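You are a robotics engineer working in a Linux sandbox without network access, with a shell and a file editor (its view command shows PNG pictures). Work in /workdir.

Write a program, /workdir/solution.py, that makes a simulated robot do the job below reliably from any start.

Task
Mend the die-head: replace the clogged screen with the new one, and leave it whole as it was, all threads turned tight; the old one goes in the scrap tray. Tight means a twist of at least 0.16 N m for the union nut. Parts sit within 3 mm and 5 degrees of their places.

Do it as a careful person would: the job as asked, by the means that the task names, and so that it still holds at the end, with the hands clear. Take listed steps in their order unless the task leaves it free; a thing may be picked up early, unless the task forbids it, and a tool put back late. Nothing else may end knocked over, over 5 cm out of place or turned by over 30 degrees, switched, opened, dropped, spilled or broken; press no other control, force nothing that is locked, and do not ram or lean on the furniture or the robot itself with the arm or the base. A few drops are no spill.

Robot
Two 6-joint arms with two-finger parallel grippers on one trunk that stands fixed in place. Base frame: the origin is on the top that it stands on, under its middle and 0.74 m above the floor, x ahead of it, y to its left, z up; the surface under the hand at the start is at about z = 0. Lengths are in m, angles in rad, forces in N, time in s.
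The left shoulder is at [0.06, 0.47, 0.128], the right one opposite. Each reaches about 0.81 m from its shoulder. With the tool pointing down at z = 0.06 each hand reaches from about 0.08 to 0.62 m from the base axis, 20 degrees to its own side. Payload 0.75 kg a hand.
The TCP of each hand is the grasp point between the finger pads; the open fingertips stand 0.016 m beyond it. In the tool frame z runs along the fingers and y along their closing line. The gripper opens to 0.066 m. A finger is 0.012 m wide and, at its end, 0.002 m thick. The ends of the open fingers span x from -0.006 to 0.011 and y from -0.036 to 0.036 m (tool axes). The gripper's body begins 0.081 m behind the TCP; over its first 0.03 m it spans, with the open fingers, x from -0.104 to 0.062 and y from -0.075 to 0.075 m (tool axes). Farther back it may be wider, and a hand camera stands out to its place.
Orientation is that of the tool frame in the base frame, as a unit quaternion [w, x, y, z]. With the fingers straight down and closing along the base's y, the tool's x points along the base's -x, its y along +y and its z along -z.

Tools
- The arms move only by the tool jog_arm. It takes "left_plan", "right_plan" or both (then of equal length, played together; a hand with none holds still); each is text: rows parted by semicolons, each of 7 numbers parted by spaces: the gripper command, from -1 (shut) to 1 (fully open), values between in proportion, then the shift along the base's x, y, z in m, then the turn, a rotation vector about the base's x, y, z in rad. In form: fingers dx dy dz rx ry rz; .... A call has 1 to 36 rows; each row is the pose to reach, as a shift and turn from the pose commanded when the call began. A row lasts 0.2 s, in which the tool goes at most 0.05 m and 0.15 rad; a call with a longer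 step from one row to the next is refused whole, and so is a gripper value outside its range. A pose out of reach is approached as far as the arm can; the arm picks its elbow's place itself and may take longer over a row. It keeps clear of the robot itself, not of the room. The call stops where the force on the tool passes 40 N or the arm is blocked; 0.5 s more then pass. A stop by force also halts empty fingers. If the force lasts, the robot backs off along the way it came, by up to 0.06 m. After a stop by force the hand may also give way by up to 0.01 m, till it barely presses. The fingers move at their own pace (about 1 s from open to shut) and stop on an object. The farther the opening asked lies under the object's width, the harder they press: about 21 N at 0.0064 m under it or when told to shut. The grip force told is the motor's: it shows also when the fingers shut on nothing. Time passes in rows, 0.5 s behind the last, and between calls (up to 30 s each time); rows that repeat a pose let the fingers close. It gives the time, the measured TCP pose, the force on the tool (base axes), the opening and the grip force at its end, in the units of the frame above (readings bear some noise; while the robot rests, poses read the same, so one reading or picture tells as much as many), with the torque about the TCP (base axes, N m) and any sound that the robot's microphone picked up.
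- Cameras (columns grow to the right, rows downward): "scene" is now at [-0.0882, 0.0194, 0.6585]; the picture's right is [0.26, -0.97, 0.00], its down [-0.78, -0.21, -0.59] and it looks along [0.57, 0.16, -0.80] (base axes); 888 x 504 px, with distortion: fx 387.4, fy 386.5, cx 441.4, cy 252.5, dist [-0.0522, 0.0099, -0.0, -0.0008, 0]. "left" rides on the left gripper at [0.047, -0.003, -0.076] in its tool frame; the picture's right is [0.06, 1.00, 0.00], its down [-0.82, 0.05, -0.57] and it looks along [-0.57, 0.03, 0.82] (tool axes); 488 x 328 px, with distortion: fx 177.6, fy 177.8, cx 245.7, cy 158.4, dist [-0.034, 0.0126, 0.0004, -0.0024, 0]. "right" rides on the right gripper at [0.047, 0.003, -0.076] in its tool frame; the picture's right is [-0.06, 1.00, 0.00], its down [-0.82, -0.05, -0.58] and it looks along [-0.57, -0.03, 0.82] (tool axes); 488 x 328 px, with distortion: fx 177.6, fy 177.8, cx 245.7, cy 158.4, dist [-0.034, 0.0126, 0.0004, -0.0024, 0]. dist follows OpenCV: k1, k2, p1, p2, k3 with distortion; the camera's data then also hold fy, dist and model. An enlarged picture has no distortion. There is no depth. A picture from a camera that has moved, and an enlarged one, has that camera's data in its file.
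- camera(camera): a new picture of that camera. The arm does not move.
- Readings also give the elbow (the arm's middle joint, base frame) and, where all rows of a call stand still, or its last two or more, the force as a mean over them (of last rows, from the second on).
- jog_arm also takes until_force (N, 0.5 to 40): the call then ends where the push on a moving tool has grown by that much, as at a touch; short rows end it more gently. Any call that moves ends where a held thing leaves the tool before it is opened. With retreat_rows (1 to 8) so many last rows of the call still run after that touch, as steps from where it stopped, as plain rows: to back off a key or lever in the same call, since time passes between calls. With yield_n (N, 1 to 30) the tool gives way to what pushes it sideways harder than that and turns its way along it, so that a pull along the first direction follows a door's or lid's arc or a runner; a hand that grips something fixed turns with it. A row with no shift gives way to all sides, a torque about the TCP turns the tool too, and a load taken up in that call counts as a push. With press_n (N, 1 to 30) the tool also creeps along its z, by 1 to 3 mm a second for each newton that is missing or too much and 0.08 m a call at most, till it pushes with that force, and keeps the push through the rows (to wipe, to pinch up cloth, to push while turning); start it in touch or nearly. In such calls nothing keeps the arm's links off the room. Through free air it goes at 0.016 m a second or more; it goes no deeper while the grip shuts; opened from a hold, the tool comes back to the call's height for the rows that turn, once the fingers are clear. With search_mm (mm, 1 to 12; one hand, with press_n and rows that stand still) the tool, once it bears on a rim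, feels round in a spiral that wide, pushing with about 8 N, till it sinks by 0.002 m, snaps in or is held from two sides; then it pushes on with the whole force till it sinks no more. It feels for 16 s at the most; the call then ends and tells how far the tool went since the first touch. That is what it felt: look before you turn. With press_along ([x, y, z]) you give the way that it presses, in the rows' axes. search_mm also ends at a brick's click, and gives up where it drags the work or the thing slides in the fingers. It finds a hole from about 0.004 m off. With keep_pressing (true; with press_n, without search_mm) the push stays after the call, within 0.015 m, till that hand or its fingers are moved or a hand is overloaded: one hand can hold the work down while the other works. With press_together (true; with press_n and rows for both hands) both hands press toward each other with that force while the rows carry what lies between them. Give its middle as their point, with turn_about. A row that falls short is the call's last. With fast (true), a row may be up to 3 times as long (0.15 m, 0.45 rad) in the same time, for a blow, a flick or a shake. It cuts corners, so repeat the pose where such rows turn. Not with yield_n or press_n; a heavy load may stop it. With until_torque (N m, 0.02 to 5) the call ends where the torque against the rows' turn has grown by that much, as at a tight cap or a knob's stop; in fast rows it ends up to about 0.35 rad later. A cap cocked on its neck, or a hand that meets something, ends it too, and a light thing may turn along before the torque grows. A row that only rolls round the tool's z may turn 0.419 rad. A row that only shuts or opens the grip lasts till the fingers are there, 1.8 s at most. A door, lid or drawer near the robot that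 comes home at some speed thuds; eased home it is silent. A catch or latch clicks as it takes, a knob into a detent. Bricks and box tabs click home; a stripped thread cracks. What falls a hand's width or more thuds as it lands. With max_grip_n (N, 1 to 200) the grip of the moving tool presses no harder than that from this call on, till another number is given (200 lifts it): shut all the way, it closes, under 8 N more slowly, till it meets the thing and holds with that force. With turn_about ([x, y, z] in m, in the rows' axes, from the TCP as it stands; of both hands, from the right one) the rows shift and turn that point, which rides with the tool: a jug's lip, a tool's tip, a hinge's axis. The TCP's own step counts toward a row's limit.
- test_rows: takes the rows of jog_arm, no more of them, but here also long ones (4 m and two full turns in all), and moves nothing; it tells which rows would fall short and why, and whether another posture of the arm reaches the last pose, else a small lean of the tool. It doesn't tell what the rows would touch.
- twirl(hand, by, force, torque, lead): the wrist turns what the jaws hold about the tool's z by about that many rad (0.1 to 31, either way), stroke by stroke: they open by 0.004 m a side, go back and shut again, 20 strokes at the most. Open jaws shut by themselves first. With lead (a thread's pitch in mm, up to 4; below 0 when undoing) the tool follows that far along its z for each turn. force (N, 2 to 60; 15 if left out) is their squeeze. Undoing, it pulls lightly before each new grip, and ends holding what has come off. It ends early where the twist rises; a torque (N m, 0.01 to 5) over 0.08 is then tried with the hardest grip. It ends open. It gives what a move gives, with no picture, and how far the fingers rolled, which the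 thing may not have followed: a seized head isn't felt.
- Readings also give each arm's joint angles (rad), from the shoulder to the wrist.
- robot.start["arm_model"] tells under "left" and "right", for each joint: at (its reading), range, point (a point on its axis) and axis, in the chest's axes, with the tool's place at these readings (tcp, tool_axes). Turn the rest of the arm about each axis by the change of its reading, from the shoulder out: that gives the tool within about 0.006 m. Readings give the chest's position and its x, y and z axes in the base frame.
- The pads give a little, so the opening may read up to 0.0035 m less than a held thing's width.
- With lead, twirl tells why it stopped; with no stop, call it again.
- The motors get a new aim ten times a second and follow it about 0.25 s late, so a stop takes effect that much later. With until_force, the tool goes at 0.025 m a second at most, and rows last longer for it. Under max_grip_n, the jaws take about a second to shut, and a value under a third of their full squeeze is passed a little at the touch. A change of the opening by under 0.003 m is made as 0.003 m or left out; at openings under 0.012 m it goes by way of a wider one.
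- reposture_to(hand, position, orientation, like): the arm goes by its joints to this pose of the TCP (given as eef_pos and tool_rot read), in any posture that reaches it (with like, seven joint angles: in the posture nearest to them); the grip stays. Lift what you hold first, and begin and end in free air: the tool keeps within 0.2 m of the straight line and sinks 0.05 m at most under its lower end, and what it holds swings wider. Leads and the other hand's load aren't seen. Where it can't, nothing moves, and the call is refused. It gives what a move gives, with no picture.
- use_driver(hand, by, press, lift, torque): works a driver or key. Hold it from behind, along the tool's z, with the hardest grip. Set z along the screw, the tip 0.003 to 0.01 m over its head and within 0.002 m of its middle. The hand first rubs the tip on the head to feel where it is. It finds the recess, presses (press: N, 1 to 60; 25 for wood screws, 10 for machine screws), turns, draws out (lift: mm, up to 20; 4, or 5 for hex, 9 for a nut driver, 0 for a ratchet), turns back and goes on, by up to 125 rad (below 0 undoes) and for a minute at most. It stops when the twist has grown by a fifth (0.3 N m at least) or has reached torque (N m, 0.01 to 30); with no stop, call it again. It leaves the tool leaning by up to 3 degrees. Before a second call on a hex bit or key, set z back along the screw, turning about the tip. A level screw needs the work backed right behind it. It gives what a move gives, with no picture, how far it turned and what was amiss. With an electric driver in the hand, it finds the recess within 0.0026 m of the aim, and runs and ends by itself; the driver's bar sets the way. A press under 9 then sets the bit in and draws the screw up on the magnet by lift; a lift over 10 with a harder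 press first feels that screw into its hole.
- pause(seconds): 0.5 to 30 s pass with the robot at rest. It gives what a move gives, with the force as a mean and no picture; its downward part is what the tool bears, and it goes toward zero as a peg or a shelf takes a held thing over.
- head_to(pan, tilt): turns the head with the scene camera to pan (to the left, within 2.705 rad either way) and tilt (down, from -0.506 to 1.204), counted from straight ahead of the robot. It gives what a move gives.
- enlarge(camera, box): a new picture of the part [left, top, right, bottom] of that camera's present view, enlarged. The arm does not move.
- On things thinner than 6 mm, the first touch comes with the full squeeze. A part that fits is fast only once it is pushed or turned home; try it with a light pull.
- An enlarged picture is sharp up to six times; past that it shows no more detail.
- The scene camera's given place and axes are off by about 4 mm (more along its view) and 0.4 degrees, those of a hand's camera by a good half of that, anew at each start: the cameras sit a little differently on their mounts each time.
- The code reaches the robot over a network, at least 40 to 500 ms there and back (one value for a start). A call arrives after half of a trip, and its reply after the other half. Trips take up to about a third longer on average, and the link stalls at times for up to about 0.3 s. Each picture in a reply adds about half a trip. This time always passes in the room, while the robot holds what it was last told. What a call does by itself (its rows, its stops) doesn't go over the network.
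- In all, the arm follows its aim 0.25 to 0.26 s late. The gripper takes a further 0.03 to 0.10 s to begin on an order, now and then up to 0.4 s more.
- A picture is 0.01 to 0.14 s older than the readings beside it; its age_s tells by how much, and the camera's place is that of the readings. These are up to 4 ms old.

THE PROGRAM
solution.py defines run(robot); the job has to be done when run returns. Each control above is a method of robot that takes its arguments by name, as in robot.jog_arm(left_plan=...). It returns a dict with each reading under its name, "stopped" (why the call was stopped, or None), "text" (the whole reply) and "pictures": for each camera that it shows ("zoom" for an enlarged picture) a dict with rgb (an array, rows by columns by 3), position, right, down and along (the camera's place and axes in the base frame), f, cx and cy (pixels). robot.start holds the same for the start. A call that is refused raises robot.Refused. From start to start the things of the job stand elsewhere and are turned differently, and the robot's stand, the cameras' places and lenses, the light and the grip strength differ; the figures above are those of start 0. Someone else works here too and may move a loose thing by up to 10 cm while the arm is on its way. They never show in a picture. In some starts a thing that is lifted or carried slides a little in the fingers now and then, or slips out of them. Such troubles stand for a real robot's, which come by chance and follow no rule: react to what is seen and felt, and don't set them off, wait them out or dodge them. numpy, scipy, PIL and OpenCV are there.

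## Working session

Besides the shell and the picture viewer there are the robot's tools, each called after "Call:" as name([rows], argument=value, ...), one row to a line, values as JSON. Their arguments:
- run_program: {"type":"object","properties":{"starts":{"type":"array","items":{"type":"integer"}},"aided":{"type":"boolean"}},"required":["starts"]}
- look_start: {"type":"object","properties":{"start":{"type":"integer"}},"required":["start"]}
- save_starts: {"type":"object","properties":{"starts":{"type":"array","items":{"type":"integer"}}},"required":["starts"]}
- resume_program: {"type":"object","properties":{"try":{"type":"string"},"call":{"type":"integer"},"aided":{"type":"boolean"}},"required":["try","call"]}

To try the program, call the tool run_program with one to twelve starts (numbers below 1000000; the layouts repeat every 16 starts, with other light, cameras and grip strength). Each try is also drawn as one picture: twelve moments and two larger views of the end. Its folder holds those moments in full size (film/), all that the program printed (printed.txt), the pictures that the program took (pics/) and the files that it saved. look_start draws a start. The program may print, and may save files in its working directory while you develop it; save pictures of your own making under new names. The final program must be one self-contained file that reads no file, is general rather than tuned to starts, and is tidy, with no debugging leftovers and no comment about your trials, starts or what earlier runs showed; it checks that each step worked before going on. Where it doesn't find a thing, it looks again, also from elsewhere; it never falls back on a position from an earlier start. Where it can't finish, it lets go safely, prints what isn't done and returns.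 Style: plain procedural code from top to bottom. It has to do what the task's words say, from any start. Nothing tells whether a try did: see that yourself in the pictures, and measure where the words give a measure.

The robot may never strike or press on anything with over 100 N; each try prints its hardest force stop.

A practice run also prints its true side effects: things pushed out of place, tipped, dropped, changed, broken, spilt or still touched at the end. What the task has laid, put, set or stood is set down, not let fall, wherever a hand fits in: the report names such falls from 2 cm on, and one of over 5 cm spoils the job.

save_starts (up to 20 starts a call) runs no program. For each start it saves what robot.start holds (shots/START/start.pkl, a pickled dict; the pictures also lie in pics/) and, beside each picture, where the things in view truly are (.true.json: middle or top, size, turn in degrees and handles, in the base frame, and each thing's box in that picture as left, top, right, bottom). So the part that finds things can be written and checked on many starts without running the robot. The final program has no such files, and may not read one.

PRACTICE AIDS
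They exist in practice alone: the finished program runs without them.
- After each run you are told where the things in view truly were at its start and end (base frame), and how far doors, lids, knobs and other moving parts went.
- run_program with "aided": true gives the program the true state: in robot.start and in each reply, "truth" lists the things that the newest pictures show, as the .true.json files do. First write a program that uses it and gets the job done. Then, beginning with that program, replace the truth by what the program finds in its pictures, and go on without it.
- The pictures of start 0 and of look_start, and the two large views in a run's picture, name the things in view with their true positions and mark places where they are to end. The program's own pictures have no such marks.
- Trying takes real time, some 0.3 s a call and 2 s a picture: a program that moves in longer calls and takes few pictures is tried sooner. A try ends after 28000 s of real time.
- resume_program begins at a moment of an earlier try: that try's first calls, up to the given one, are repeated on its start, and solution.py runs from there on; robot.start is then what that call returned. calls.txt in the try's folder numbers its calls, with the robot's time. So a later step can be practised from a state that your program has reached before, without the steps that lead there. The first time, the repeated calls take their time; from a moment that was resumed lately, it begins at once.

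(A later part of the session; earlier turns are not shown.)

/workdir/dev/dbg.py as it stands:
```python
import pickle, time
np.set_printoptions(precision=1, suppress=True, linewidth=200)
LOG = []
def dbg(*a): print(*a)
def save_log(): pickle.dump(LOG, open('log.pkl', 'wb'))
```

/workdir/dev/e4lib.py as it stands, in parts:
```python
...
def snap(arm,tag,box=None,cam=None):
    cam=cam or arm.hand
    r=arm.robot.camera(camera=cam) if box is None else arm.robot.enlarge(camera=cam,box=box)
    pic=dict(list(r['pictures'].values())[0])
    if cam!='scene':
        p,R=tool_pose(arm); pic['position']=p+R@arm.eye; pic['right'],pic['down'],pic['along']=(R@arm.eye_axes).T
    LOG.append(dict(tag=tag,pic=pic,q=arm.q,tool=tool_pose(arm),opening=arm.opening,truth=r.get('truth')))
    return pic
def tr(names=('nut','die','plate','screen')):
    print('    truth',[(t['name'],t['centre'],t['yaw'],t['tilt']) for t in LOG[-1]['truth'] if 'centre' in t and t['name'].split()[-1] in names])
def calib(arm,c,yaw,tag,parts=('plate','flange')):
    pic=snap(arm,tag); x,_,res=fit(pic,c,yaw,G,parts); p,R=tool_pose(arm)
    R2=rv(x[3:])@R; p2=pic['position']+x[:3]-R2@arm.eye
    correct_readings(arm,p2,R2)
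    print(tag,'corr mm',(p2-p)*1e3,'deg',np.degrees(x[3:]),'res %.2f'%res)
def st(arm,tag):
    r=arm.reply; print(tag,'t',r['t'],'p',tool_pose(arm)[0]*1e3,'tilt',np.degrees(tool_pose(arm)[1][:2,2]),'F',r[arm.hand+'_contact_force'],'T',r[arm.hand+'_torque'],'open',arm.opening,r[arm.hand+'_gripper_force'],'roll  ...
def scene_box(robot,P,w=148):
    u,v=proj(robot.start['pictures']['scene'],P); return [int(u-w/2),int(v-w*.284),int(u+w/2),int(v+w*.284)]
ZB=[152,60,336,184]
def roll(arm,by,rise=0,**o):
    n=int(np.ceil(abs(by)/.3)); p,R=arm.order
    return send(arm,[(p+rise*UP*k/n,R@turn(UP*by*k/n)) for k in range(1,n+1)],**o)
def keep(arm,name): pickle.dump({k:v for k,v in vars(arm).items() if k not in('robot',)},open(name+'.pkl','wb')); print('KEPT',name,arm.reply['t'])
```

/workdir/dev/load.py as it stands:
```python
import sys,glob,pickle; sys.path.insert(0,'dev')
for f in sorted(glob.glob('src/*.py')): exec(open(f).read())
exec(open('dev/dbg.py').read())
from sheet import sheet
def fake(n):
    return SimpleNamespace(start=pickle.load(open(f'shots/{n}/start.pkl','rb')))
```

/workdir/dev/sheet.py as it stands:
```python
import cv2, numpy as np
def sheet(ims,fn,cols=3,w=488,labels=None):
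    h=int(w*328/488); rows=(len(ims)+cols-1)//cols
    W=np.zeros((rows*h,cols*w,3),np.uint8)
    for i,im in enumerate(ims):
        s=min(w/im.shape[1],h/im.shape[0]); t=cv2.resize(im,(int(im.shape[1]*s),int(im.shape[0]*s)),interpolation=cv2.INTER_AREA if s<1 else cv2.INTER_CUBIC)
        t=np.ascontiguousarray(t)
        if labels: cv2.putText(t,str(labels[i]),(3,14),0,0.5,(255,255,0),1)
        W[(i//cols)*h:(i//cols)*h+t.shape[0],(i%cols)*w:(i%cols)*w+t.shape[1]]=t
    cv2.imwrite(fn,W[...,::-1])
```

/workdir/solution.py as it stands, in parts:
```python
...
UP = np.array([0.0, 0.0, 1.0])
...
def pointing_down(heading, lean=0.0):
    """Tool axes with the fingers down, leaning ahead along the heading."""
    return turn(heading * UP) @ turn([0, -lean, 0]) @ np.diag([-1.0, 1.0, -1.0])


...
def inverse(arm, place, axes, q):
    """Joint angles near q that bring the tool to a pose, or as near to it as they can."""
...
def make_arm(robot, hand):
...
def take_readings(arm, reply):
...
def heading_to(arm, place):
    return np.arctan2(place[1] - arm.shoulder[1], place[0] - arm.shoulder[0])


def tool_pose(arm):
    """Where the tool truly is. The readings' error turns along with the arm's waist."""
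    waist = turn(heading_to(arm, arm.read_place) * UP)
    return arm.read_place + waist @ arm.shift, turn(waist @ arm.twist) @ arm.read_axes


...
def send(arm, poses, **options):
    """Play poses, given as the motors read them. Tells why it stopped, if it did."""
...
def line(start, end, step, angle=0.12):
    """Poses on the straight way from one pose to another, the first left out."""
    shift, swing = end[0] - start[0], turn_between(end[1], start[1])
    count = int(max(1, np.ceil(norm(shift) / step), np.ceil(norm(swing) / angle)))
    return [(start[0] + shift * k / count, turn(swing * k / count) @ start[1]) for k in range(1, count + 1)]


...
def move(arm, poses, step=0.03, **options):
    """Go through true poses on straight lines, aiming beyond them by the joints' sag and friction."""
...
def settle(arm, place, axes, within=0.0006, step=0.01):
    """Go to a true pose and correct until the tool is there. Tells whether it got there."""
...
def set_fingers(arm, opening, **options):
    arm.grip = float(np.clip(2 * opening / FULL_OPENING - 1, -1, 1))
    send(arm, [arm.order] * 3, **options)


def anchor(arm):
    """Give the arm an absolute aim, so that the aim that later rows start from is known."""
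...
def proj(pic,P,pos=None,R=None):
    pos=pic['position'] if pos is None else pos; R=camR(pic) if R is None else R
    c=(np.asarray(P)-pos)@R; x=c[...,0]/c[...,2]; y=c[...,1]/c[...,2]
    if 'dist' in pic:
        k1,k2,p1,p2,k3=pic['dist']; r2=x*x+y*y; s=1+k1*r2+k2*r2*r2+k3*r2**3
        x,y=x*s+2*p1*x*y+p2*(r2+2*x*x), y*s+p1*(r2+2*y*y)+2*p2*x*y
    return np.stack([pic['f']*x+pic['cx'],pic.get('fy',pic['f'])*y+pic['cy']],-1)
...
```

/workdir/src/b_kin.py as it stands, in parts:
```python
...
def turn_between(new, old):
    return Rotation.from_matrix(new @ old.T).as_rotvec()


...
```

```bash
cd /workdir
cat >> dev/e4lib.py <<'EOF'
def restore(robot,fn):
    arm=SimpleNamespace(**pickle.load(open(fn,'rb'))); arm.robot=robot
    take_readings(arm,robot.pause(seconds=.5)); return arm
def both(arm,tag): snap(arm,tag); snap(arm,tag+'z',ZB)
EOF
cat > dev/e5.py <<'EOF'
def run(robot):
    arm=restore(robot,'/workdir/runs/008_start2/off.pkl')
    c=np.array([.438,.249,0]); yaw=np.radians(49); h=heading_to(arm,c); R=pointing_down(h)
    try:
        roll(arm,-1.6); both(arm,'nutheld'); tr()
        p,_=tool_pose(arm); o=arm.order
        for k in range(1,9):
            send(arm,[(o[0]+.005*k*UP,o[1])]); st(arm,'lift%d'%k)
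        arm.load=.03
        for z in (.1,.125,.16):
            move(arm,[(np.r_[p[:2],z],R)],.008); st(arm,'up'); print((arm.order[0]-arm.read_place)*1e3, (inverse(arm,*arm.order,arm.q)-arm.q)*1e3); both(arm,'nutup'); tr()
        d=c+[0,.17,0]; Rd=pointing_down(heading_to(arm,d))
        move(arm,[(d+.16*UP,Rd),(d+.055*UP,Rd)],.02); st(arm,'over'); print((arm.order[0]-arm.read_place)*1e3, (inverse(arm,*arm.order,arm.q)-arm.q)*1e3)
        o=arm.order
        for k in range(1,8):
            send(arm,[(o[0]-.005*k*UP,o[1])]); st(arm,'down%d'%k)
        set_fingers(arm,1); st(arm,'open'); both(arm,'nutdown'); tr()
        move(arm,[(d+.1*UP,Rd)]); both(arm,'nutfree'); tr()
        move(arm,[(d+.14*UP,Rd),(c+.13*UP,R)]); calib(arm,c,yaw,'stack'); both(arm,'stack'); tr()
        snap(arm,'scene',scene_box(robot,c+.06*UP),'scene'); print(LOG[-1]['truth'])
        keep(arm,'stack')
    finally: save_log()
EOF
cat src/[a-d]_*.py dev/oldfit.py dev/dbg.py dev/e4lib.py dev/e5.py > solution.py
```

```text
(no output)
```

Call:
resume_program(try="008_start2", call=66, aided=true)

```text
start 2: the program crashed; ended at 171 s after 39 calls; force stops 0; side effects: none; picture: runs/009_start2/film.png
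truly, at the start (base frame, m): die head stand middle [0.44, 0.249, 0.02], turned 49.0 degrees; new screen middle [0.438, -0.222, 0.015], turned 7.0 degrees; strand die middle [0.44, 0.249, 0.083], turned 49.0 degrees; union nut middle [0.44, 0.249, 0.053], turned 49.0 degrees; scrap tray top [0.477, 0.007, 0.004], turned -131.0 degrees; die head leaflet middle [0.191, 0.109, 0.133], turned 93.0 degrees; scrap tray middle [0.477, 0.007, 0.006], turned -131.0 degrees; spares tray middle [0.489, -0.246, 0.006], turned 96.0 degrees
truly, at the end (base frame, m): die head stand middle [0.439, 0.249, 0.02], turned 49.0 degrees; new screen middle [0.438, -0.222, 0.015], turned 7.0 degrees; strand die middle [0.439, 0.25, 0.083], turned 49.0 degrees; union nut middle [0.438, 0.249, 0.061], turned 74.0 degrees; scrap tray top [0.477, 0.007, 0.004], turned -131.0 degrees; die head leaflet middle [0.191, 0.109, 0.133], turned 93.0 degrees; scrap tray middle [0.477, 0.007, 0.006], turned -131.0 degrees; spares tray middle [0.489, -0.246, 0.006], turned 96.0 degrees
  truth [('new screen', [0.438, -0.222, 0.015], 7.0, 0), ('strand die', [0.439, 0.25, 0.083], 49.0, 0), ('union nut', [0.438, 0.249, 0.061], 74.0, 0)]
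over t 150.6 p [447.1 417.6  67.2] tilt [ 1.8 -0.3] F [1.9, -0.6, 3.4] T [0.07, 0.11, 0.07] open 0.0657 0.1 roll -0.04 None []
[1.1 2.2 1.2] [-5.5 -5.8  4.  -0.4 -9.1 -0.1]
down1 t 151.9 p [446.4 417.8  61.9] tilt [ 1.8 -0.3] F [1.7, -1.1, 3.5] T [0.07, 0.09, 0.04] open 0.0657 0.0 roll -0.05 None []
down2 t 153.1 p [447.1 417.8  57.3] tilt [ 1.9 -0.3] F [1.9, -0.6, 3.7] T [0.08, 0.13, 0.05] open 0.0657 0.0 roll -0.05 None []
down3 t 154.2 p [446.7 417.9  51.7] tilt [ 1.8 -0.3] F [2.2, -0.5, 4.2] T [0.11, 0.1, 0.04] open 0.0657 0.1 roll -0.05 None []
down4 t 155.5 p [447.1 418.3  46.8] tilt [ 1.9 -0.3] F [1.4, 0.1, 3.3] T [0.06, 0.11, 0.1] open 0.0657 0.1 roll -0.05 None []
down5 t 156.7 p [446.5 418.3  41.3] tilt [ 1.8 -0.3] F [1.8, -0.7, 3.5] T [0.01, 0.13, 0.07] open 0.0657 0.0 roll -0.05 None []
down6 t 157.9 p [447.1 418.2  37. ] tilt [ 1.9 -0.3] F [1.5, -1.2, 3.4] T [0.05, 0.07, 0.06] open 0.0657 0.0 roll -0.05 None []
down7 t 159.1 p [446.8 418.3  31.4] tilt [ 1.8 -0.3] F [1.4, -1.1, 3.3] T [0.04, 0.1, 0.09] open 0.0657 0.1 roll -0.05 None []
open t 160.8 p [446.4 418.3  30.5] tilt [ 1.7 -0.3] F [0.5, -0.6, 2.9] T [0.03, 0.11, 0.09] open 0.0657 0.0 roll -0.05 None []
    truth [('new screen', [0.438, -0.222, 0.015], 7.0, 0), ('strand die', [0.439, 0.25, 0.083], 49.0, 0), ('union nut', [0.438, 0.249, 0.061], 74.0, 0)]
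    truth [('new screen', [0.438, -0.222, 0.015], 7.0, 0), ('strand die', [0.439, 0.25, 0.083], 49.0, 0), ('union nut', [0.438, 0.249, 0.061], 74.0, 0)]
stack corr mm [-0.2 -0.3  0.3] deg [ 0.3 -0.7  0.9] res 0.08
    truth [('new screen', [0.438, -0.222, 0.015], 7.0, 0), ('strand die', [0.439, 0.25, 0.083], 49.0, 0), ('union nut', [0.438, 0.249, 0.061], 74.0, 0)]
Traceback (most recent call last):
  File "solution.py", line 357, in run
    snap(arm,'scene',scene_box(robot,c+.06*UP),'scene'); print(LOG[-1]['truth'])
                     ~~~~~~~~~^^^^^^^^^^^^^^^^
  File "solution.py", line 327, in scene_box
    u,v=proj(robot.start['pictures']['scene'],P); return [int(u-w/2),int(v-w*.284),int(u+w/2),int(v+w*.284)]
             ~~~~~~~~~~~~~~~~~~~~~~~^^^^^^^^^
KeyError: 'scene'
```

```bash
cd /workdir; head -26 runs/009*/printed.txt | cut -c1-250; tail -1 runs/009*/calls.txt; python3 -c "
exec(open('dev/load.py').read())
L=pickle.load(open(glob.glob('runs/009*/log.pkl')[0],'rb')); L=[L[i] for i in (1,4,6,11,14,15)]
sheet([l['pic']['rgb'] for l in L],'my/a.png',3,520,[l['tag'] for l in L])
"
```

```text
    truth [('new screen', [0.438, -0.222, 0.015], 7.0, 0), ('strand die', [0.439, 0.25, 0.083], 49.0, 0), ('union nut', [0.438, 0.249, 0.061], 74.0, 0)]
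lift1 t 129.1 p [434.5 250.2  65.9] tilt [-1.4  0.8] F [-6.1, 3.8, -2.2] T [-0.03, -0.1, -0.08] open 0.0657 0.0 roll -0.04 None []
lift2 t 130.3 p [434.3 250.3  67.7] tilt [-1.6  1. ] F [-4.3, 2.5, -3.4] T [-0.06, -0.1, -0.11] open 0.0657 0.2 roll -0.04 None []
lift3 t 131.6 p [433.7 250.5  69.6] tilt [-2.1  1.1] F [-2.2, 1.9, -3.8] T [-0.01, -0.08, -0.08] open 0.0657 0.0 roll -0.04 None []
lift4 t 132.8 p [433.9 250.2  73.4] tilt [-2.3  1.2] F [-0.6, 0.9, -5.9] T [-0.07, -0.09, -0.06] open 0.0657 0.1 roll -0.04 None []
lift5 t 134.0 p [434.3 250.   78.5] tilt [-2.3  1.2] F [-0.7, 0.6, -5.3] T [-0.08, -0.08, -0.08] open 0.0657 0.1 roll -0.04 None []
lift6 t 135.2 p [434.  250.2  82.9] tilt [-2.3  1.2] F [-0.6, 1.2, -5.4] T [-0.09, -0.07, -0.1] open 0.0657 0.1 roll -0.04 None []
lift7 t 136.3 p [433.5 250.5  87.9] tilt [-2.3  1.2] F [0.1, 0.8, -5.4] T [-0.07, -0.09, -0.08] open 0.0657 0.0 roll -0.03 None []
lift8 t 137.6 p [433.8 250.2  93.4] tilt [-2.3  1.2] F [-0.5, 0.3, -4.0] T [-0.11, -0.06, -0.08] open 0.0657 0.0 roll -0.03 None []
up t 138.8 p [439.7 247.3 108.4] tilt [ 0.7 -0.4] F [1.0, 0.4, -5.4] T [-0.02, 0.11, -0.05] open 0.0657 0.0 roll -0.02 None []
[ 6.2 -0.6 17.9] [ -5.4 -32.5 -12.3   0.1  -9.4  -1.5]
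    truth [('new screen', [0.438, -0.222, 0.015], 7.0, 0), ('strand die', [0.439, 0.25, 0.083], 49.0, 0), ('union nut', [0.438, 0.249, 0.061], 74.0, 0)]
up t 141.9 p [436.1 250.5 129.4] tilt [ 0.7 -0.2] F [-0.1, -0.2, -5.5] T [-0.13, -0.06, -0.07] open 0.0657 0.2 roll -0.01 None []
[ 5.4 -0.9 17.8] [ -5.5 -23.7 -25.3   3.3   5.8  -2. ]
    truth [('new screen', [0.438, -0.222, 0.015], 7.0, 0), ('strand die', [0.439, 0.25, 0.083], 49.0, 0), ('union nut', [0.438, 0.249, 0.061], 74.0, 0)]
up t 145.2 p [439.1 248.9 168.5] tilt [ 1.2 -0.7] F [-0.4, 1.6, -5.4] T [-0.01, -0.1, -0.09] open 0.0657 0.1 roll -0.01 None []
[ 1.3 -3.7 18. ] [  5.9 -25.6 -22.4   0.4   3.9   1.4]
    truth [('new screen', [0.438, -0.222, 0.015], 7.0, 0), ('strand die', [0.439, 0.25, 0.083], 49.0, 0), ('union nut', [0.438, 0.249, 0.061], 74.0, 0)]
over t 150.6 p [447.1 417.6  67.2] tilt [ 1.8 -0.3] F [1.9, -0.6, 3.4] T [0.07, 0.11, 0.07] open 0.0657 0.1 roll -0.04 None []
[1.1 2.2 1.2] [-5.5 -5.8  4.  -0.4 -9.1 -0.1]
down1 t 151.9 p [446.4 417.8  61.9] tilt [ 1.8 -0.3] F [1.7, -1.1, 3.5] T [0.07, 0.09, 0.04] open 0.0657 0.0 roll -0.05 None []
down2 t 153.1 p [447.1 417.8  57.3] tilt [ 1.9 -0.3] F [1.9, -0.6, 3.7] T [0.08, 0.13, 0.05] open 0.0657 0.0 roll -0.05 None []
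down3 t 154.2 p [446.7 417.9  51.7] tilt [ 1.8 -0.3] F [2.2, -0.5, 4.2] T [0.11, 0.1, 0.04] open 0.0657 0.1 roll -0.05 None []
down4 t 155.5 p [447.1 418.3  46.8] tilt [ 1.9 -0.3] F [1.4, 0.1, 3.3] T [0.06, 0.11, 0.1] open 0.0657 0.1 roll -0.05 None []
down5 t 156.7 p [446.5 418.3  41.3] tilt [ 1.8 -0.3] F [1.8, -0.7, 3.5] T [0.01, 0.13, 0.07] open 0.0657 0.0 roll -0.05 None []
down6 t 157.9 p [447.1 418.2  37. ] tilt [ 1.9 -0.3] F [1.5, -1.2, 3.4] T [0.05, 0.07, 0.06] open 0.0657 0.0 roll -0.05 None []
105 170.1 s enlargeTraceback (most recent call last):
  File "<string>", line 3, in <module>
    L=pickle.load(open(glob.glob('runs/009*/log.pkl')[0],'rb')); L=[L[i] for i in (1,4,6,11,14,15)]
                                                                    ~^^^
IndexError: list index out of range
```

View /workdir/my/a.png

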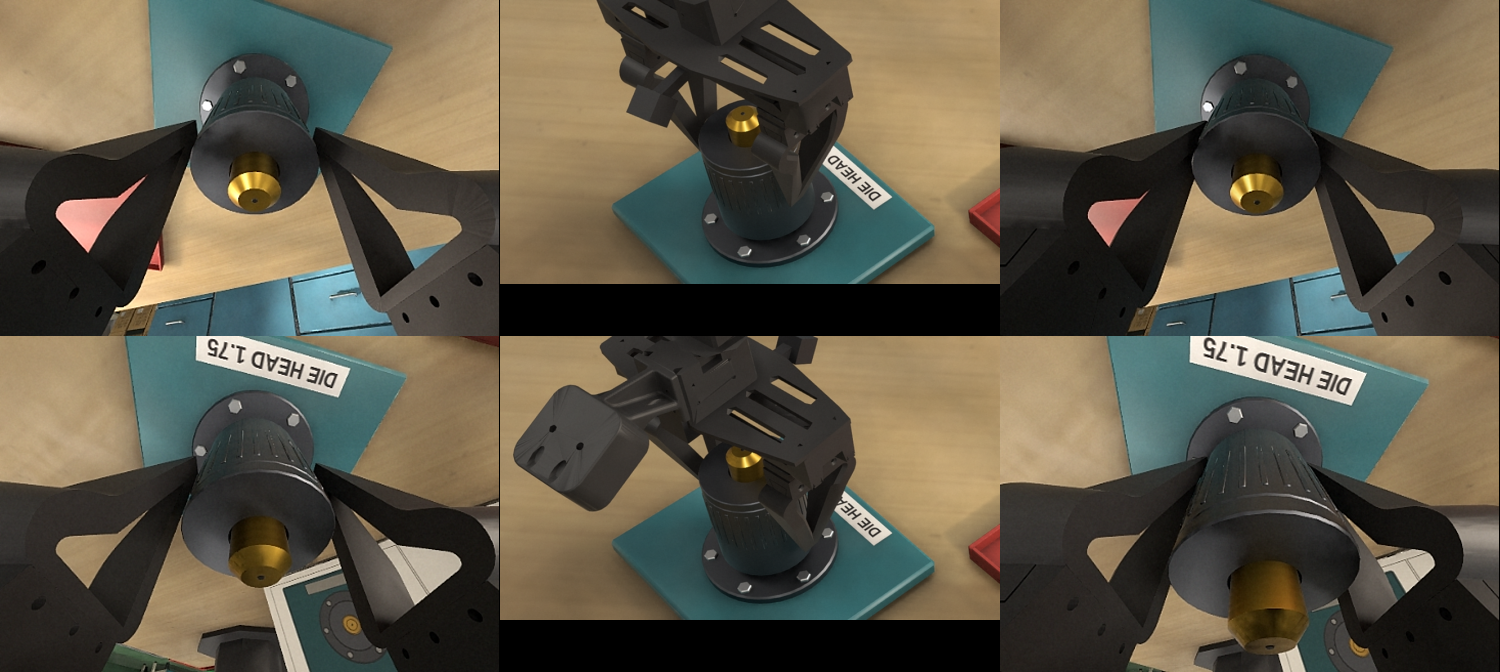

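```bash
cd /workdir; sed -i "s|off.pkl')|off.pkl'); arm.grip=-1|" dev/e5.py; sed -i "s|proj(robot.start\['pictures'\]\['scene'\],P)|proj(pickle.load(open('/workdir/shots/2/start.pkl','rb'))['pictures']['scene'],P)|; s|names=('nut','die','plate','screen')|names=('nut','die','plate')|" dev/e4lib.py
cat src/[a-d]_*.py dev/oldfit.py dev/dbg.py dev/e4lib.py dev/e5.py > solution.py
```

```text
(no output)
```

Call:
resume_program(try="008_start2", call=66, aided=true)

```text
start 2: the program ran to its end; ended at 172 s after 40 calls; force stops 0; side effects: none; picture: runs/010_start2/film.png
truly, at the start (base frame, m): die head stand middle [0.44, 0.249, 0.02], turned 49.0 degrees; new screen middle [0.438, -0.222, 0.015], turned 7.0 degrees; strand die middle [0.44, 0.249, 0.083], turned 49.0 degrees; union nut middle [0.44, 0.249, 0.053], turned 49.0 degrees; scrap tray top [0.477, 0.007, 0.004], turned -131.0 degrees; die head leaflet middle [0.191, 0.109, 0.133], turned 93.0 degrees; scrap tray middle [0.477, 0.007, 0.006], turned -131.0 degrees; spares tray middle [0.489, -0.246, 0.006], turned 96.0 degrees
truly, at the end (base frame, m): die head stand middle [0.439, 0.249, 0.02], turned 49.0 degrees; new screen middle [0.438, -0.222, 0.015], turned 7.0 degrees; breaker plate middle [0.438, 0.249, 0.061], turned 49.0 degrees; strand die middle [0.438, 0.249, 0.083], turned 50.0 degrees; union nut middle [0.446, 0.423, 0.031], turned -172.0 degrees; clogged screen middle [0.438, 0.25, 0.045], turned 48.0 degrees; scrap tray top [0.477, 0.007, 0.004], turned -131.0 degrees; die head leaflet middle [0.191, 0.109, 0.133], turned 93.0 degrees; scrap tray middle [0.477, 0.007, 0.006], turned -131.0 degrees; spares tray middle [0.489, -0.246, 0.006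], turned 96.0 degrees
44.6 419.9  43. ] tilt [ 1.5 -0.2] F [1.6, 0.2, -0.9] T [0.02, 0.16, 0.07] open 0.0549 26.0 roll -0.05 None []
down5 t 157.1 p [444.4 419.7  38.1] tilt [ 1.5 -0.2] F [1.3, 0.0, -0.6] T [0.04, 0.14, 0.08] open 0.0549 25.4 roll -0.05 None []
down6 t 158.3 p [446.6 419.1  35.6] tilt [ 1.9 -0.3] F [1.7, -1.2, 2.1] T [0.05, 0.15, 0.08] open 0.0549 25.8 roll -0.05 None []
down7 t 159.5 p [447.6 419.4  34.2] tilt [ 2.2 -0.3] F [-0.8, -0.1, 11.6] T [-0.03, 0.22, 0.06] open 0.0546 26.1 roll -0.05 None []
open t 161.3 p [447.5 419.6  30.8] tilt [ 2.3 -0.3] F [2.1, 0.1, 3.3] T [-0.06, 0.12, 0.04] open 0.0657 0.0 roll -0.05 None []
    truth [('strand die', [0.438, 0.249, 0.083], 50.0, 0), ('union nut', [0.446, 0.423, 0.031], -172.0, 0)]
    truth [('breaker plate', [0.438, 0.249, 0.061], 49.0, 0), ('strand die', [0.438, 0.249, 0.083], 50.0, 0), ('union nut', [0.446, 0.423, 0.031], -172.0, 0)]
stack corr mm [-0.3 -0.6  0.1] deg [ 0.3 -0.7  1. ] res 0.12
    truth [('breaker plate', [0.438, 0.249, 0.061], 49.0, 0), ('strand die', [0.438, 0.249, 0.083], 50.0, 0), ('union nut', [0.446, 0.423, 0.031], -172.0, 0)]
[{'name': 'die head stand', 'centre': [0.439, 0.249, 0.02], 'size': [0.15, 0.13, 0.039], 'yaw': 49.0, 'tilt': 0, 'foot_top_z': [0.0, 0.039]}, {'name': 'new screen', 'centre': [0.438, -0.222, 0.015], 'size': [0.038, 0.038, 0.021], 'yaw': 7.0, 'tilt': 0, 'foot_top_z': [0.004, 0.025]}, {'name': 'breaker plate', 'centre': [0.438, 0.249, 0.061], 'size': [0.038, 0.038, 0.021], 'yaw': 49.0, 'tilt': 0, 'foot_top_z': [0.05, 0.071]}, {'name': 'strand die', 'centre': [0.438, 0.249, 0.083], 'size': [0.038, 0.038, 0.034], 'yaw': 50.0, 'tilt': 0, 'foot_top_z': [0.066, 0.1]}, {'name': 'union nut', 'centre': [0.446, 0.423, 0.031], 'size': [0.055, 0.055, 0.062], 'yaw': -172.0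, 'tilt': 0, 'foot_top_z': [0.0, 0.062]}, {'name': 'clogged screen', 'centre': [0.438, 0.25, 0.045], 'size': [0.038, 0.038, 0.021], 'yaw': 48.0, 'tilt': 0, 'foot_top_z': [0.034, 0.055]}, {'name': 'scrap tray', 'top': [0.477, 0.007, 0.004], 'size': [0.15, 0.19], 'yaw': -131.0}, {'name': 'die head leaflet', 'centre': [0.191, 0.109, 0.133], 'size': [0.42, 0.193, 0.265], 'yaw': 93.0, 'tilt': 0, 'foot_top_z': [0.0, 0.265]}, {'name': 'scrap tray', 'centre': [0.477, 0.007, 0.006], 'size': [0.16, 0.2, 0.012], 'yaw': -131.0, 'tilt': 0, 'foot_top_z': [0.0, 0.012]}, {'name': 'spares tray', 'centre': [0.489, -0.246, 0.006], 'size': [0.16, 0.2, 0.012], 'yaw': 96.0, 'tilt': 0, 'foot_top_z': [0.0, 0.012]}]
KEPT stack 168.4
```

```bash
cd /workdir; head -18 runs/010*/printed.txt | cut -c1-160; tail -1 runs/010*/calls.txt; python3 -c "
exec(open('dev/load.py').read())
L=pickle.load(open(glob.glob('runs/010*/log.pkl')[0],'rb')); L=[L[i] for i in (1,4,6,11,14,15)]
sheet([l['pic']['rgb'] for l in L],'my/a.png',3,520,[l['tag'] for l in L])
"
```

```text
    truth [('strand die', [0.438, 0.25, 0.083], 49.0, 0), ('union nut', [0.438, 0.249, 0.062], 165.0, 1)]
lift1 t 129.1 p [438.5 248.6  65.9] tilt [-0.4  0.3] F [-2.0, 1.6, -6.0] T [-0.18, -0.27, 0.02] open 0.0549 26.1 roll -0.04 None []
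lift2 t 130.3 p [437.6 249.   67.4] tilt [-0.7  0.4] F [-4.5, 2.1, -6.8] T [-0.15, -0.17, -0.03] open 0.0549 25.3 roll -0.04 None []
lift3 t 131.6 p [435.5 250.   69. ] tilt [-1.5  0.9] F [-2.4, 1.9, -8.2] T [-0.05, -0.19, -0.08] open 0.0549 26.1 roll -0.04 None []
lift4 t 132.8 p [435.3 249.9  70.7] tilt [-1.7  1. ] F [1.8, -0.7, -11.6] T [-0.13, -0.29, -0.04] open 0.0549 26.3 roll -0.04 None []
lift5 t 134.0 p [435.4 249.8  74.4] tilt [-2.1  1.1] F [0.4, -0.5, -10.5] T [-0.08, -0.21, -0.1] open 0.0549 25.6 roll -0.04 None []
lift6 t 135.2 p [435.2 250.   76.9] tilt [-2.3  1.2] F [3.9, -1.5, -12.4] T [-0.12, -0.25, -0.06] open 0.0549 26.2 roll -0.04 None []
lift7 t 136.4 p [434.5 250.3  81.5] tilt [-2.4  1.2] F [4.7, -1.6, -12.1] T [-0.12, -0.21, -0.07] open 0.0549 26.2 roll -0.04 None []
lift8 t 137.6 p [434.3 250.3  87.3] tilt [-2.6  1.4] F [2.8, -1.5, -10.5] T [-0.15, -0.15, -0.08] open 0.0549 25.9 roll -0.03 None []
up t 139.0 p [438.7 248.  104.2] tilt [ 0.1 -0.1] F [1.0, 0.2, -11.4] T [-0.04, 0.07, -0.05] open 0.0549 26.0 roll -0.03 None []
[ 7.9 -1.3 25.2] [ -5.3 -45.3 -18.   -0.8 -10.1   3.2]
    truth [('strand die', [0.438, 0.249, 0.083], 50.0, 0), ('union nut', [0.438, 0.25, 0.101], 167.0, 6)]
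up t 142.1 p [435.5 250.4 122.8] tilt [-0.5  0.3] F [0.6, -0.8, -10.9] T [-0.15, -0.03, -0.06] open 0.0549 25.1 roll -0.02 None []
[ 6.8 -0.8 24.6] [ -5.6 -40.3 -24.3   0.1  -1.2   5.4]
    truth [('strand die', [0.438, 0.249, 0.083], 50.0, 0), ('union nut', [0.435, 0.252, 0.12], 167.0, 5)]
up t 145.6 p [438.6 249.2 161.6] tilt [ 0.3 -0.2] F [-0.4, 0.7, -10.6] T [-0.04, -0.07, -0.11] open 0.0549 25.8 roll -0.02 None []
[ 4.4 -0.7 25. ] [ -3.4 -37.1 -29.    0.1   3.2   5.6]
    truth [('breaker plate', [0.438, 0.249, 0.061], 49.0, 0), ('strand die', [0.438, 0.249, 0.083], 50.0, 0), ('union nut', [0.438, 0.251, 0.159], 167.0, 6)]
106 171.2 s enlarge
```

View /workdir/my/a.png

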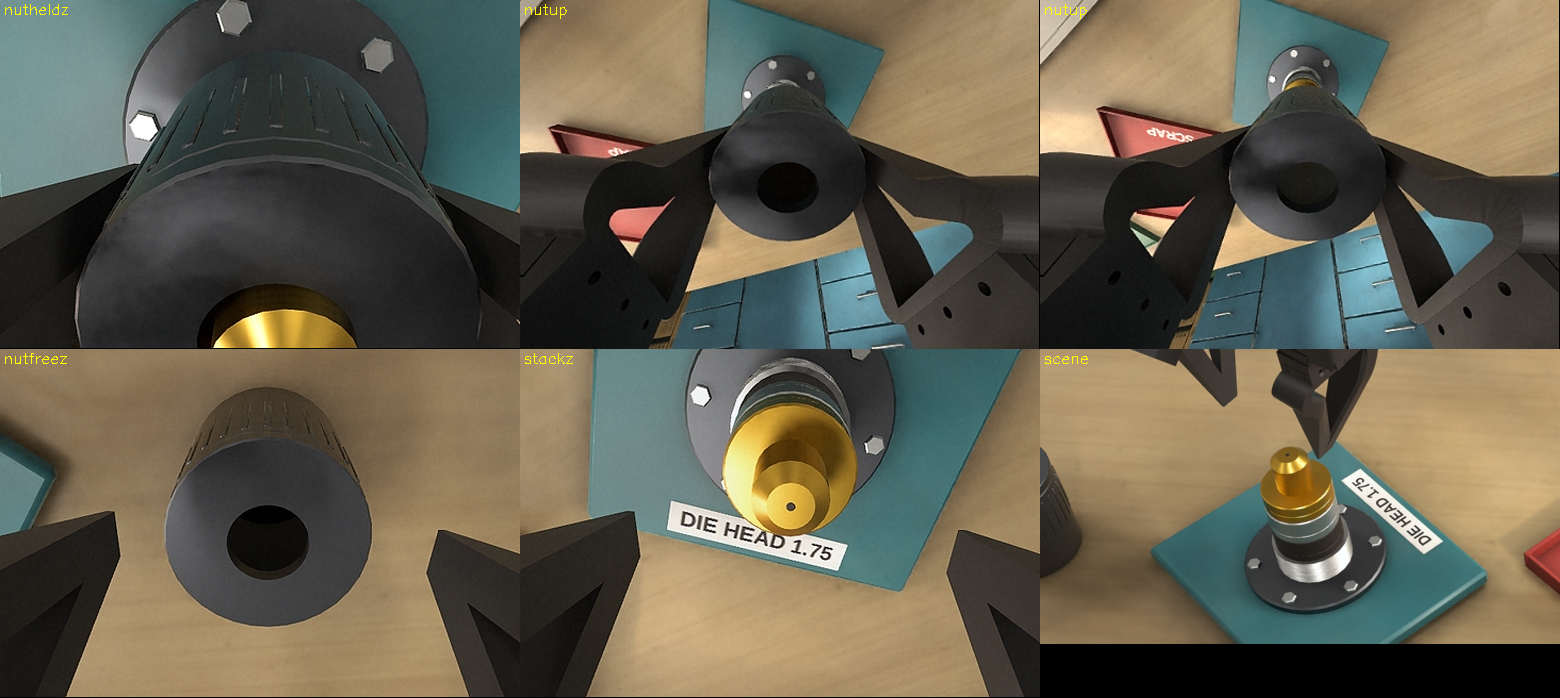

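```bash
cd /workdir
cat > dev/e6.py <<'EOF'
def run(robot):
    arm=restore(robot,'/workdir/runs/010_start2/stack.pkl'); arm.load=0
    c=np.array([.4385,.2493,0]); yaw=np.radians(49); h=heading_to(arm,c); R=pointing_down(h)
    N=['die','plate','screen']
    try:
        for name,tip,foot,d in (('die',.081,.066,[.36,.38,0]),('plate',.053,.05,[.35,.48,0]),('screen',.037,.034,[.4,.56,0])):
            g=c+(tip+.016)*UP-R[:,0]*.004
            move(arm,[(c+.13*UP,R)]); settle(arm,g+.025*UP,R,.001); calib(arm,c,yaw,name+'above'); snap(arm,name+'abovez',ZB)
            settle(arm,g,R,.0008); calib(arm,c,yaw,name+'around'); snap(arm,name+'aroundz',ZB); st(arm,'around')
            set_fingers(arm,0); st(arm,'shut'); arm.load=.006
            move(arm,[(tool_pose(arm)[0]+.025*UP,R)],.006); st(arm,'up'); both(arm,name+'held'); tr([name])
            d=np.array(d); Rd=pointing_down(heading_to(arm,d)); z=tip-foot+.016
            move(arm,[(d+(tip+.04)*UP,Rd),(d+(z+.01)*UP,Rd)],.02); move(arm,[(d+(z-.003)*UP,Rd)],.004); st(arm,'down')
            set_fingers(arm,1); move(arm,[(d+.06*UP,Rd)]); both(arm,name+'free'); tr([name])
            move(arm,[(d+.08*UP,Rd),(d+.08*UP+Rd[:,0]*.09,Rd),(d+.03*UP+Rd[:,0]*.09,Rd)]); u,v=proj(snap(arm,name+'side'),d+.012*UP); snap(arm,name+'sidez',[int(u-54),int(v-36),int(u+54),int(v+36)])
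            move(arm,[(d+.13*UP+Rd[:,0]*.09,Rd)])
        move(arm,[(c+.13*UP,R),(c+.08*UP,R)]); calib(arm,c,yaw,'bare'); snap(arm,'barez',[122,0,366,164]); keep(arm,'bare')
        snap(arm,'scene',scene_box(robot,c+.03*UP),'scene')
        snap(arm,'scene',scene_box(robot,np.array([.4,.46,0.02]),200),'scene')
    finally: save_log()
EOF
sed -i 's/^def dbg(\*a): print(\*a)/def dbg(*a): pass/' dev/dbg.py
cat src/[a-d]_*.py dev/oldfit.py dev/dbg.py dev/e4lib.py dev/e6.py > solution.py
```

```text
(no output)
```

Call:
resume_program(try="010_start2", call=106, aided=true)

```text
start 2: the program ran to its end; ended at 283 s after 77 calls; force stops 0; side effects: none; picture: runs/011_start2/film.png
truly, at the start (base frame, m): die head stand middle [0.44, 0.249, 0.02], turned 49.0 degrees; new screen middle [0.438, -0.222, 0.015], turned 7.0 degrees; strand die middle [0.44, 0.249, 0.083], turned 49.0 degrees; union nut middle [0.44, 0.249, 0.053], turned 49.0 degrees; scrap tray top [0.477, 0.007, 0.004], turned -131.0 degrees; die head leaflet middle [0.191, 0.109, 0.133], turned 93.0 degrees; scrap tray middle [0.477, 0.007, 0.006], turned -131.0 degrees; spares tray middle [0.489, -0.246, 0.006], turned 96.0 degrees
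truly, at the end (base frame, m): die head stand middle [0.439, 0.249, 0.02], turned 49.0 degrees; new screen middle [0.438, -0.222, 0.015], turned 7.0 degrees; breaker plate middle [0.346, 0.486, 0.011], turned 81.0 degrees; strand die middle [0.366, 0.402, 0.017], turned 62.0 degrees; union nut middle [0.446, 0.425, 0.031], turned -174.0 degrees; clogged screen middle [0.395, 0.566, 0.011], turned 94.0 degrees; scrap tray top [0.477, 0.007, 0.004], turned -131.0 degrees; die head leaflet middle [0.191, 0.109, 0.133], turned 93.0 degrees; scrap tray middle [0.477, 0.007, 0.006], turned -131.0 degrees; spares tray middle [0.489, -0.246, 0.006], turned 96.0 degrees
dieabove corr mm [ 0.6  0.2 -0.3] deg [ 0.2  0.2 -0.1] res 0.13
diearound corr mm [-0.1  0.8 -0. ] deg [-0.5  0.2 -0.4] res 0.11
around t 183.2 p [441.2 247.9  97.5] tilt [-0.1 -0.4] F [1.9, -0.8, 2.9] T [0.04, 0.14, 0.1] open 0.0657 0.0 roll -0.05 None []
shut t 186.8 p [439.4 248.4  94.9] tilt [-0.7 -0.1] F [-1.7, 2.3, 2.8] T [0.21, 0.02, 0.05] open 0.0189 26.2 roll -0.05 None []
up t 188.8 p [437.  251.4 115. ] tilt [-0.6  0.4] F [-0.5, 1.1, -7.0] T [-0.12, -0.07, -0.11] open 0.0189 26.3 roll -0.03 None []
    truth [('strand die', [0.436, 0.253, 0.104], 50.0, 0)]
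down t 195.7 p [362.  380.   28.2] tilt [-0.   0.3] F [1.7, -1.8, 5.8] T [0.13, 0.19, 0.05] open 0.0189 26.4 roll -0.08 None []
    truth [('strand die', [0.366, 0.402, 0.017], 62.0, 0)]
plateabove corr mm [-0.  -0.9 -0.2] deg [ 0.4  0.1 -0. ] res 0.15
platearound corr mm [0.3 0.6 0.4] deg [-0.2  0.1 -0.3] res 0.13
around t 216.4 p [441.6 247.6  69.5] tilt [-0.2 -0.1] F [9.6, -6.3, -1.2] T [0.04, 0.0, 0.01] open 0.0657 0.1 roll -0.04 None []
shut t 219.9 p [441.2 248.8  69.9] tilt [-0.2 -0.1] F [4.4, -3.2, 0.0] T [-0.02, -0.12, 0.12] open 0.0372 25.6 roll -0.04 None []
up t 221.9 p [437.6 251.6  90.4] tilt [-0.7  0.6] F [-0.6, 0.3, -6.1] T [-0.1, -0.04, -0.09] open 0.0372 26.0 roll -0.04 None []
    truth [('breaker plate', [0.435, 0.254, 0.082], 50.0, 1)]
down t 229.8 p [351.9 481.2  18.5] tilt [-0.1  0.2] F [-9.9, 1.0, 11.8] T [0.1, -0.14, 0.16] open 0.0372 25.5 roll -0.08 None []
    truth [('breaker plate', [0.346, 0.486, 0.011], 81.0, 0)]
screenabove corr mm [-0.2  0.1 -0.4] deg [0.1 0.1 0.1] res 0.18
screenaround corr mm [-0.7  0.5  0.5] deg [-0.4 -0.  -0.2] res 0.20
around t 251.6 p [440.9 247.4  54.2] tilt [ 0.1 -0.4] F [10.0, -6.2, -2.1] T [-0.07, -0.01, 0.09] open 0.066 0.2 roll -0.04 None []
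shut t 255.1 p [440.1 248.5  54.2] tilt [ 0.1 -0.3] F [7.2, -4.6, 0.2] T [-0.06, -0.06, -0.04] open 0.0369 25.8 roll -0.04 None []
up t 257.2 p [436.4 251.3  75.2] tilt [-0.6  0.3] F [0.0, -0.5, -6.2] T [-0.08, -0.08, -0.06] open 0.0369 25.9 roll -0.03 None []
    truth [('new screen', [0.438, -0.222, 0.015], 7.0, 0), ('clogged screen', [0.433, 0.254, 0.068], 51.0, 6)]
down t 265.6 p [402.1 561.7  17.7] tilt [0.2 0.5] F [1.1, 1.9, 7.8] T [0.01, 0.14, 0.01] open 0.0369 26.3 roll -0.06 None []
    truth [('new screen', [0.438, -0.222, 0.015], 7.0, 0), ('clogged screen', [0.395, 0.566, 0.011], 94.0, 0)]
bare corr mm [ 0.8 -0.6 -0.4] deg [ 0.1 -0.   0.3] res 0.15
KEPT bare 279.6
```

```bash
cd /workdir; tail -1 runs/011*/calls.txt; python3 -c "
exec(open('dev/load.py').read())
L=pickle.load(open(glob.glob('runs/011*/log.pkl')[0],'rb')); L=[l for l in L if l['tag'].endswith(('sidez','heldz','barez','scene'))]
sheet([l['pic']['rgb'] for l in L],'my/a.png',3,520,[l['tag'] for l in L])
"
```

```text
183 282.4 s enlarge
```

View /workdir/my/a.png

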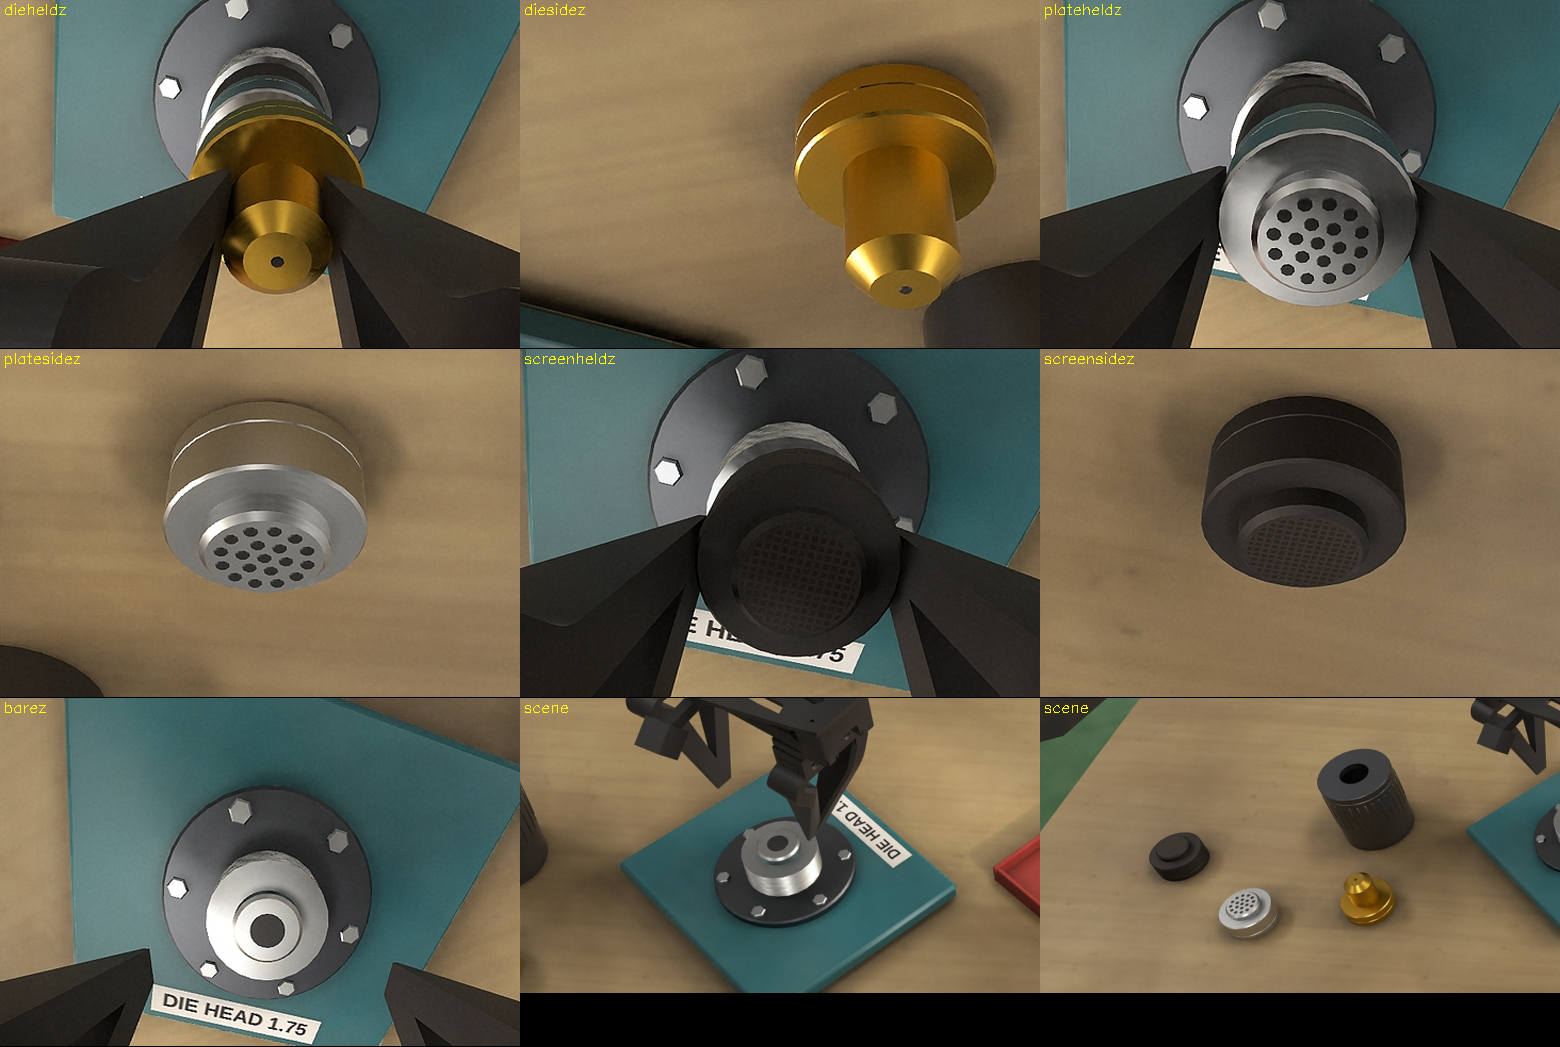

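```bash
cd /workdir
python3 -c "
exec(open('dev/load.py').read())
for f in ('008_start2/off','010_start2/stack','011_start2/bare'):
    a=SimpleNamespace(**pickle.load(open('runs/'+f+'.pkl','rb'))); print((a.order[0]-a.read_place)*1e3,np.degrees(turn_between(a.order[1],a.read_axes)),(inverse(a,*a.order,a.q)-a.q)*1e3)
"; grep -n "" runs/011*/calls.txt | sed -n '107,135p' | cut -d: -f2 | tr '\n' ';'
```

```text
[ 1.3 -1.9  6.9] [-0.6 -0.9 -0.7] [  1.8 -13.4  -3.7   1.4  -0.5 -11.5]
[ 3.4 -4.4  8.4] [-0.6 -1.4 -0.4] [  6.3  -5.1 -20.8  -2.5   0.4  -0.2]
[ 0.5 -3.5  4.5] [-0.4 -0.3 -0.8] [  4.7  -2.2 -12.3   3.7   8.2  -9.7]
107 172.9 s pause;108 174.1 s jog_arm;109 175.3 s jog_arm;110 175.8 s camera;111 176.6 s enlarge;112 178.4 s jog_arm;113 179.6 s jog_arm;114 180.8 s jog_arm;115 182.0 s jog_arm;116 183.2 s jog_arm;117 183.6 s camera;118 184.4 s enlarge;119 186.8 s jog_arm;120 188.8 s jog_arm;121 189.3 s camera;122 190.0 s enlarge;123 193.7 s jog_arm;124 195.7 s jog_arm;125 198.0 s jog_arm;126 199.4 s jog_arm;127 199.9 s camera;128 200.7 s enlarge;129 203.1 s jog_arm;130 203.6 s camera;131 204.3 s enlarge;132 206.4 s jog_arm;133 209.1 s jog_arm;134 210.9 s jog_arm;135 212.1 s jog_arm;
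```

```bash
cd /workdir; cat > dev/e7.py <<'EOF'
def run(robot):
    arm=make_arm(robot,'left'); anchor(arm); rng=np.random.default_rng(1); D=[]
    for c in ([.44,.42,.15],[.46,.5,.06],[.59,.48,.07],[.58,.48,.15],[.3,.5,.08]):
        c=np.array(c); R=pointing_down(heading_to(arm,c)); send(arm,line(arm.order,(c,R),.03))
        def rec(k): D.append(dict(k=k,order=arm.order,p=arm.read_place,R=arm.read_axes,q=arm.q,qr=arm.reply['left_joint angles'],t=arm.reply['t'],F=arm.reply['left_contact_force']))
        rec(-1); off=np.zeros(3)
        for k in range(30):
            if k%3==0: off=np.r_[off[:2],rng.uniform(-.02,.02)]
            elif k%3==1: off=rng.uniform(-.008,.008,3)*[1,1,2.5]
            else: off=off+rng.normal(0,.002,3)
            send(arm,line(arm.order,(c+off,R),.006)); rec(k)
    pickle.dump(D,open('d.pkl','wb'))
EOF
cat src/[a-d]_*.py dev/dbg.py dev/e7.py > solution.py
```

```text
(no output)
```

Call:
run_program(starts=[5,3], aided=true)

```text
start 5: the program ran to its end; ended at 177 s after 156 calls; force stops 0; side effects: none; picture: runs/012_start5/film.png
truly, at the start (base frame, m): die head stand middle [0.566, 0.267, 0.02], turned 119.0 degrees; new screen middle [0.535, -0.197, 0.015], turned 68.0 degrees; strand die middle [0.566, 0.267, 0.083], turned 119.0 degrees; union nut middle [0.566, 0.267, 0.053], turned 119.0 degrees; scrap tray top [0.541, 0.013, 0.004], turned 115.0 degrees; die head leaflet middle [0.215, 0.103, 0.133], turned 99.0 degrees; scrap tray middle [0.541, 0.013, 0.006], turned 115.0 degrees; spares tray middle [0.488, -0.257, 0.006], turned 110.0 degrees
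truly, at the end (base frame, m): die head stand middle [0.566, 0.267, 0.02], turned 119.0 degrees; new screen middle [0.535, -0.197, 0.015], turned 68.0 degrees; strand die middle [0.566, 0.267, 0.083], turned 119.0 degrees; union nut middle [0.566, 0.267, 0.053], turned 119.0 degrees; scrap tray top [0.541, 0.013, 0.004], turned 115.0 degrees; die head leaflet middle [0.215, 0.103, 0.133], turned 99.0 degrees; scrap tray middle [0.541, 0.013, 0.006], turned 115.0 degrees; spares tray middle [0.488, -0.257, 0.006], turned 110.0 degrees

start 3: the program ran to its end; ended at 169 s after 156 calls; force stops 0; side effects: none; picture: runs/012_start3/film.png
truly, at the start (base frame, m): die head stand middle [0.537, 0.226, 0.02], turned 112.0 degrees; strand die middle [0.537, 0.226, 0.083], turned 112.0 degrees; union nut middle [0.537, 0.226, 0.053], turned 112.0 degrees; scrap tray top [0.568, 0.01, 0.004], turned -74.0 degrees; die head leaflet middle [0.201, 0.08, 0.133], turned 82.0 degrees; scrap tray middle [0.568, 0.01, 0.006], turned -74.0 degrees; spares tray middle [0.548, -0.233, 0.006], turned 96.0 degrees
truly, at the end (base frame, m): die head stand middle [0.537, 0.226, 0.02], turned 112.0 degrees; strand die middle [0.537, 0.226, 0.083], turned 112.0 degrees; union nut middle [0.537, 0.226, 0.053], turned 112.0 degrees; scrap tray top [0.568, 0.01, 0.004], turned -74.0 degrees; die head leaflet middle [0.201, 0.08, 0.133], turned 82.0 degrees; scrap tray middle [0.568, 0.01, 0.006], turned -74.0 degrees; spares tray middle [0.548, -0.233, 0.006], turned 96.0 degrees
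```

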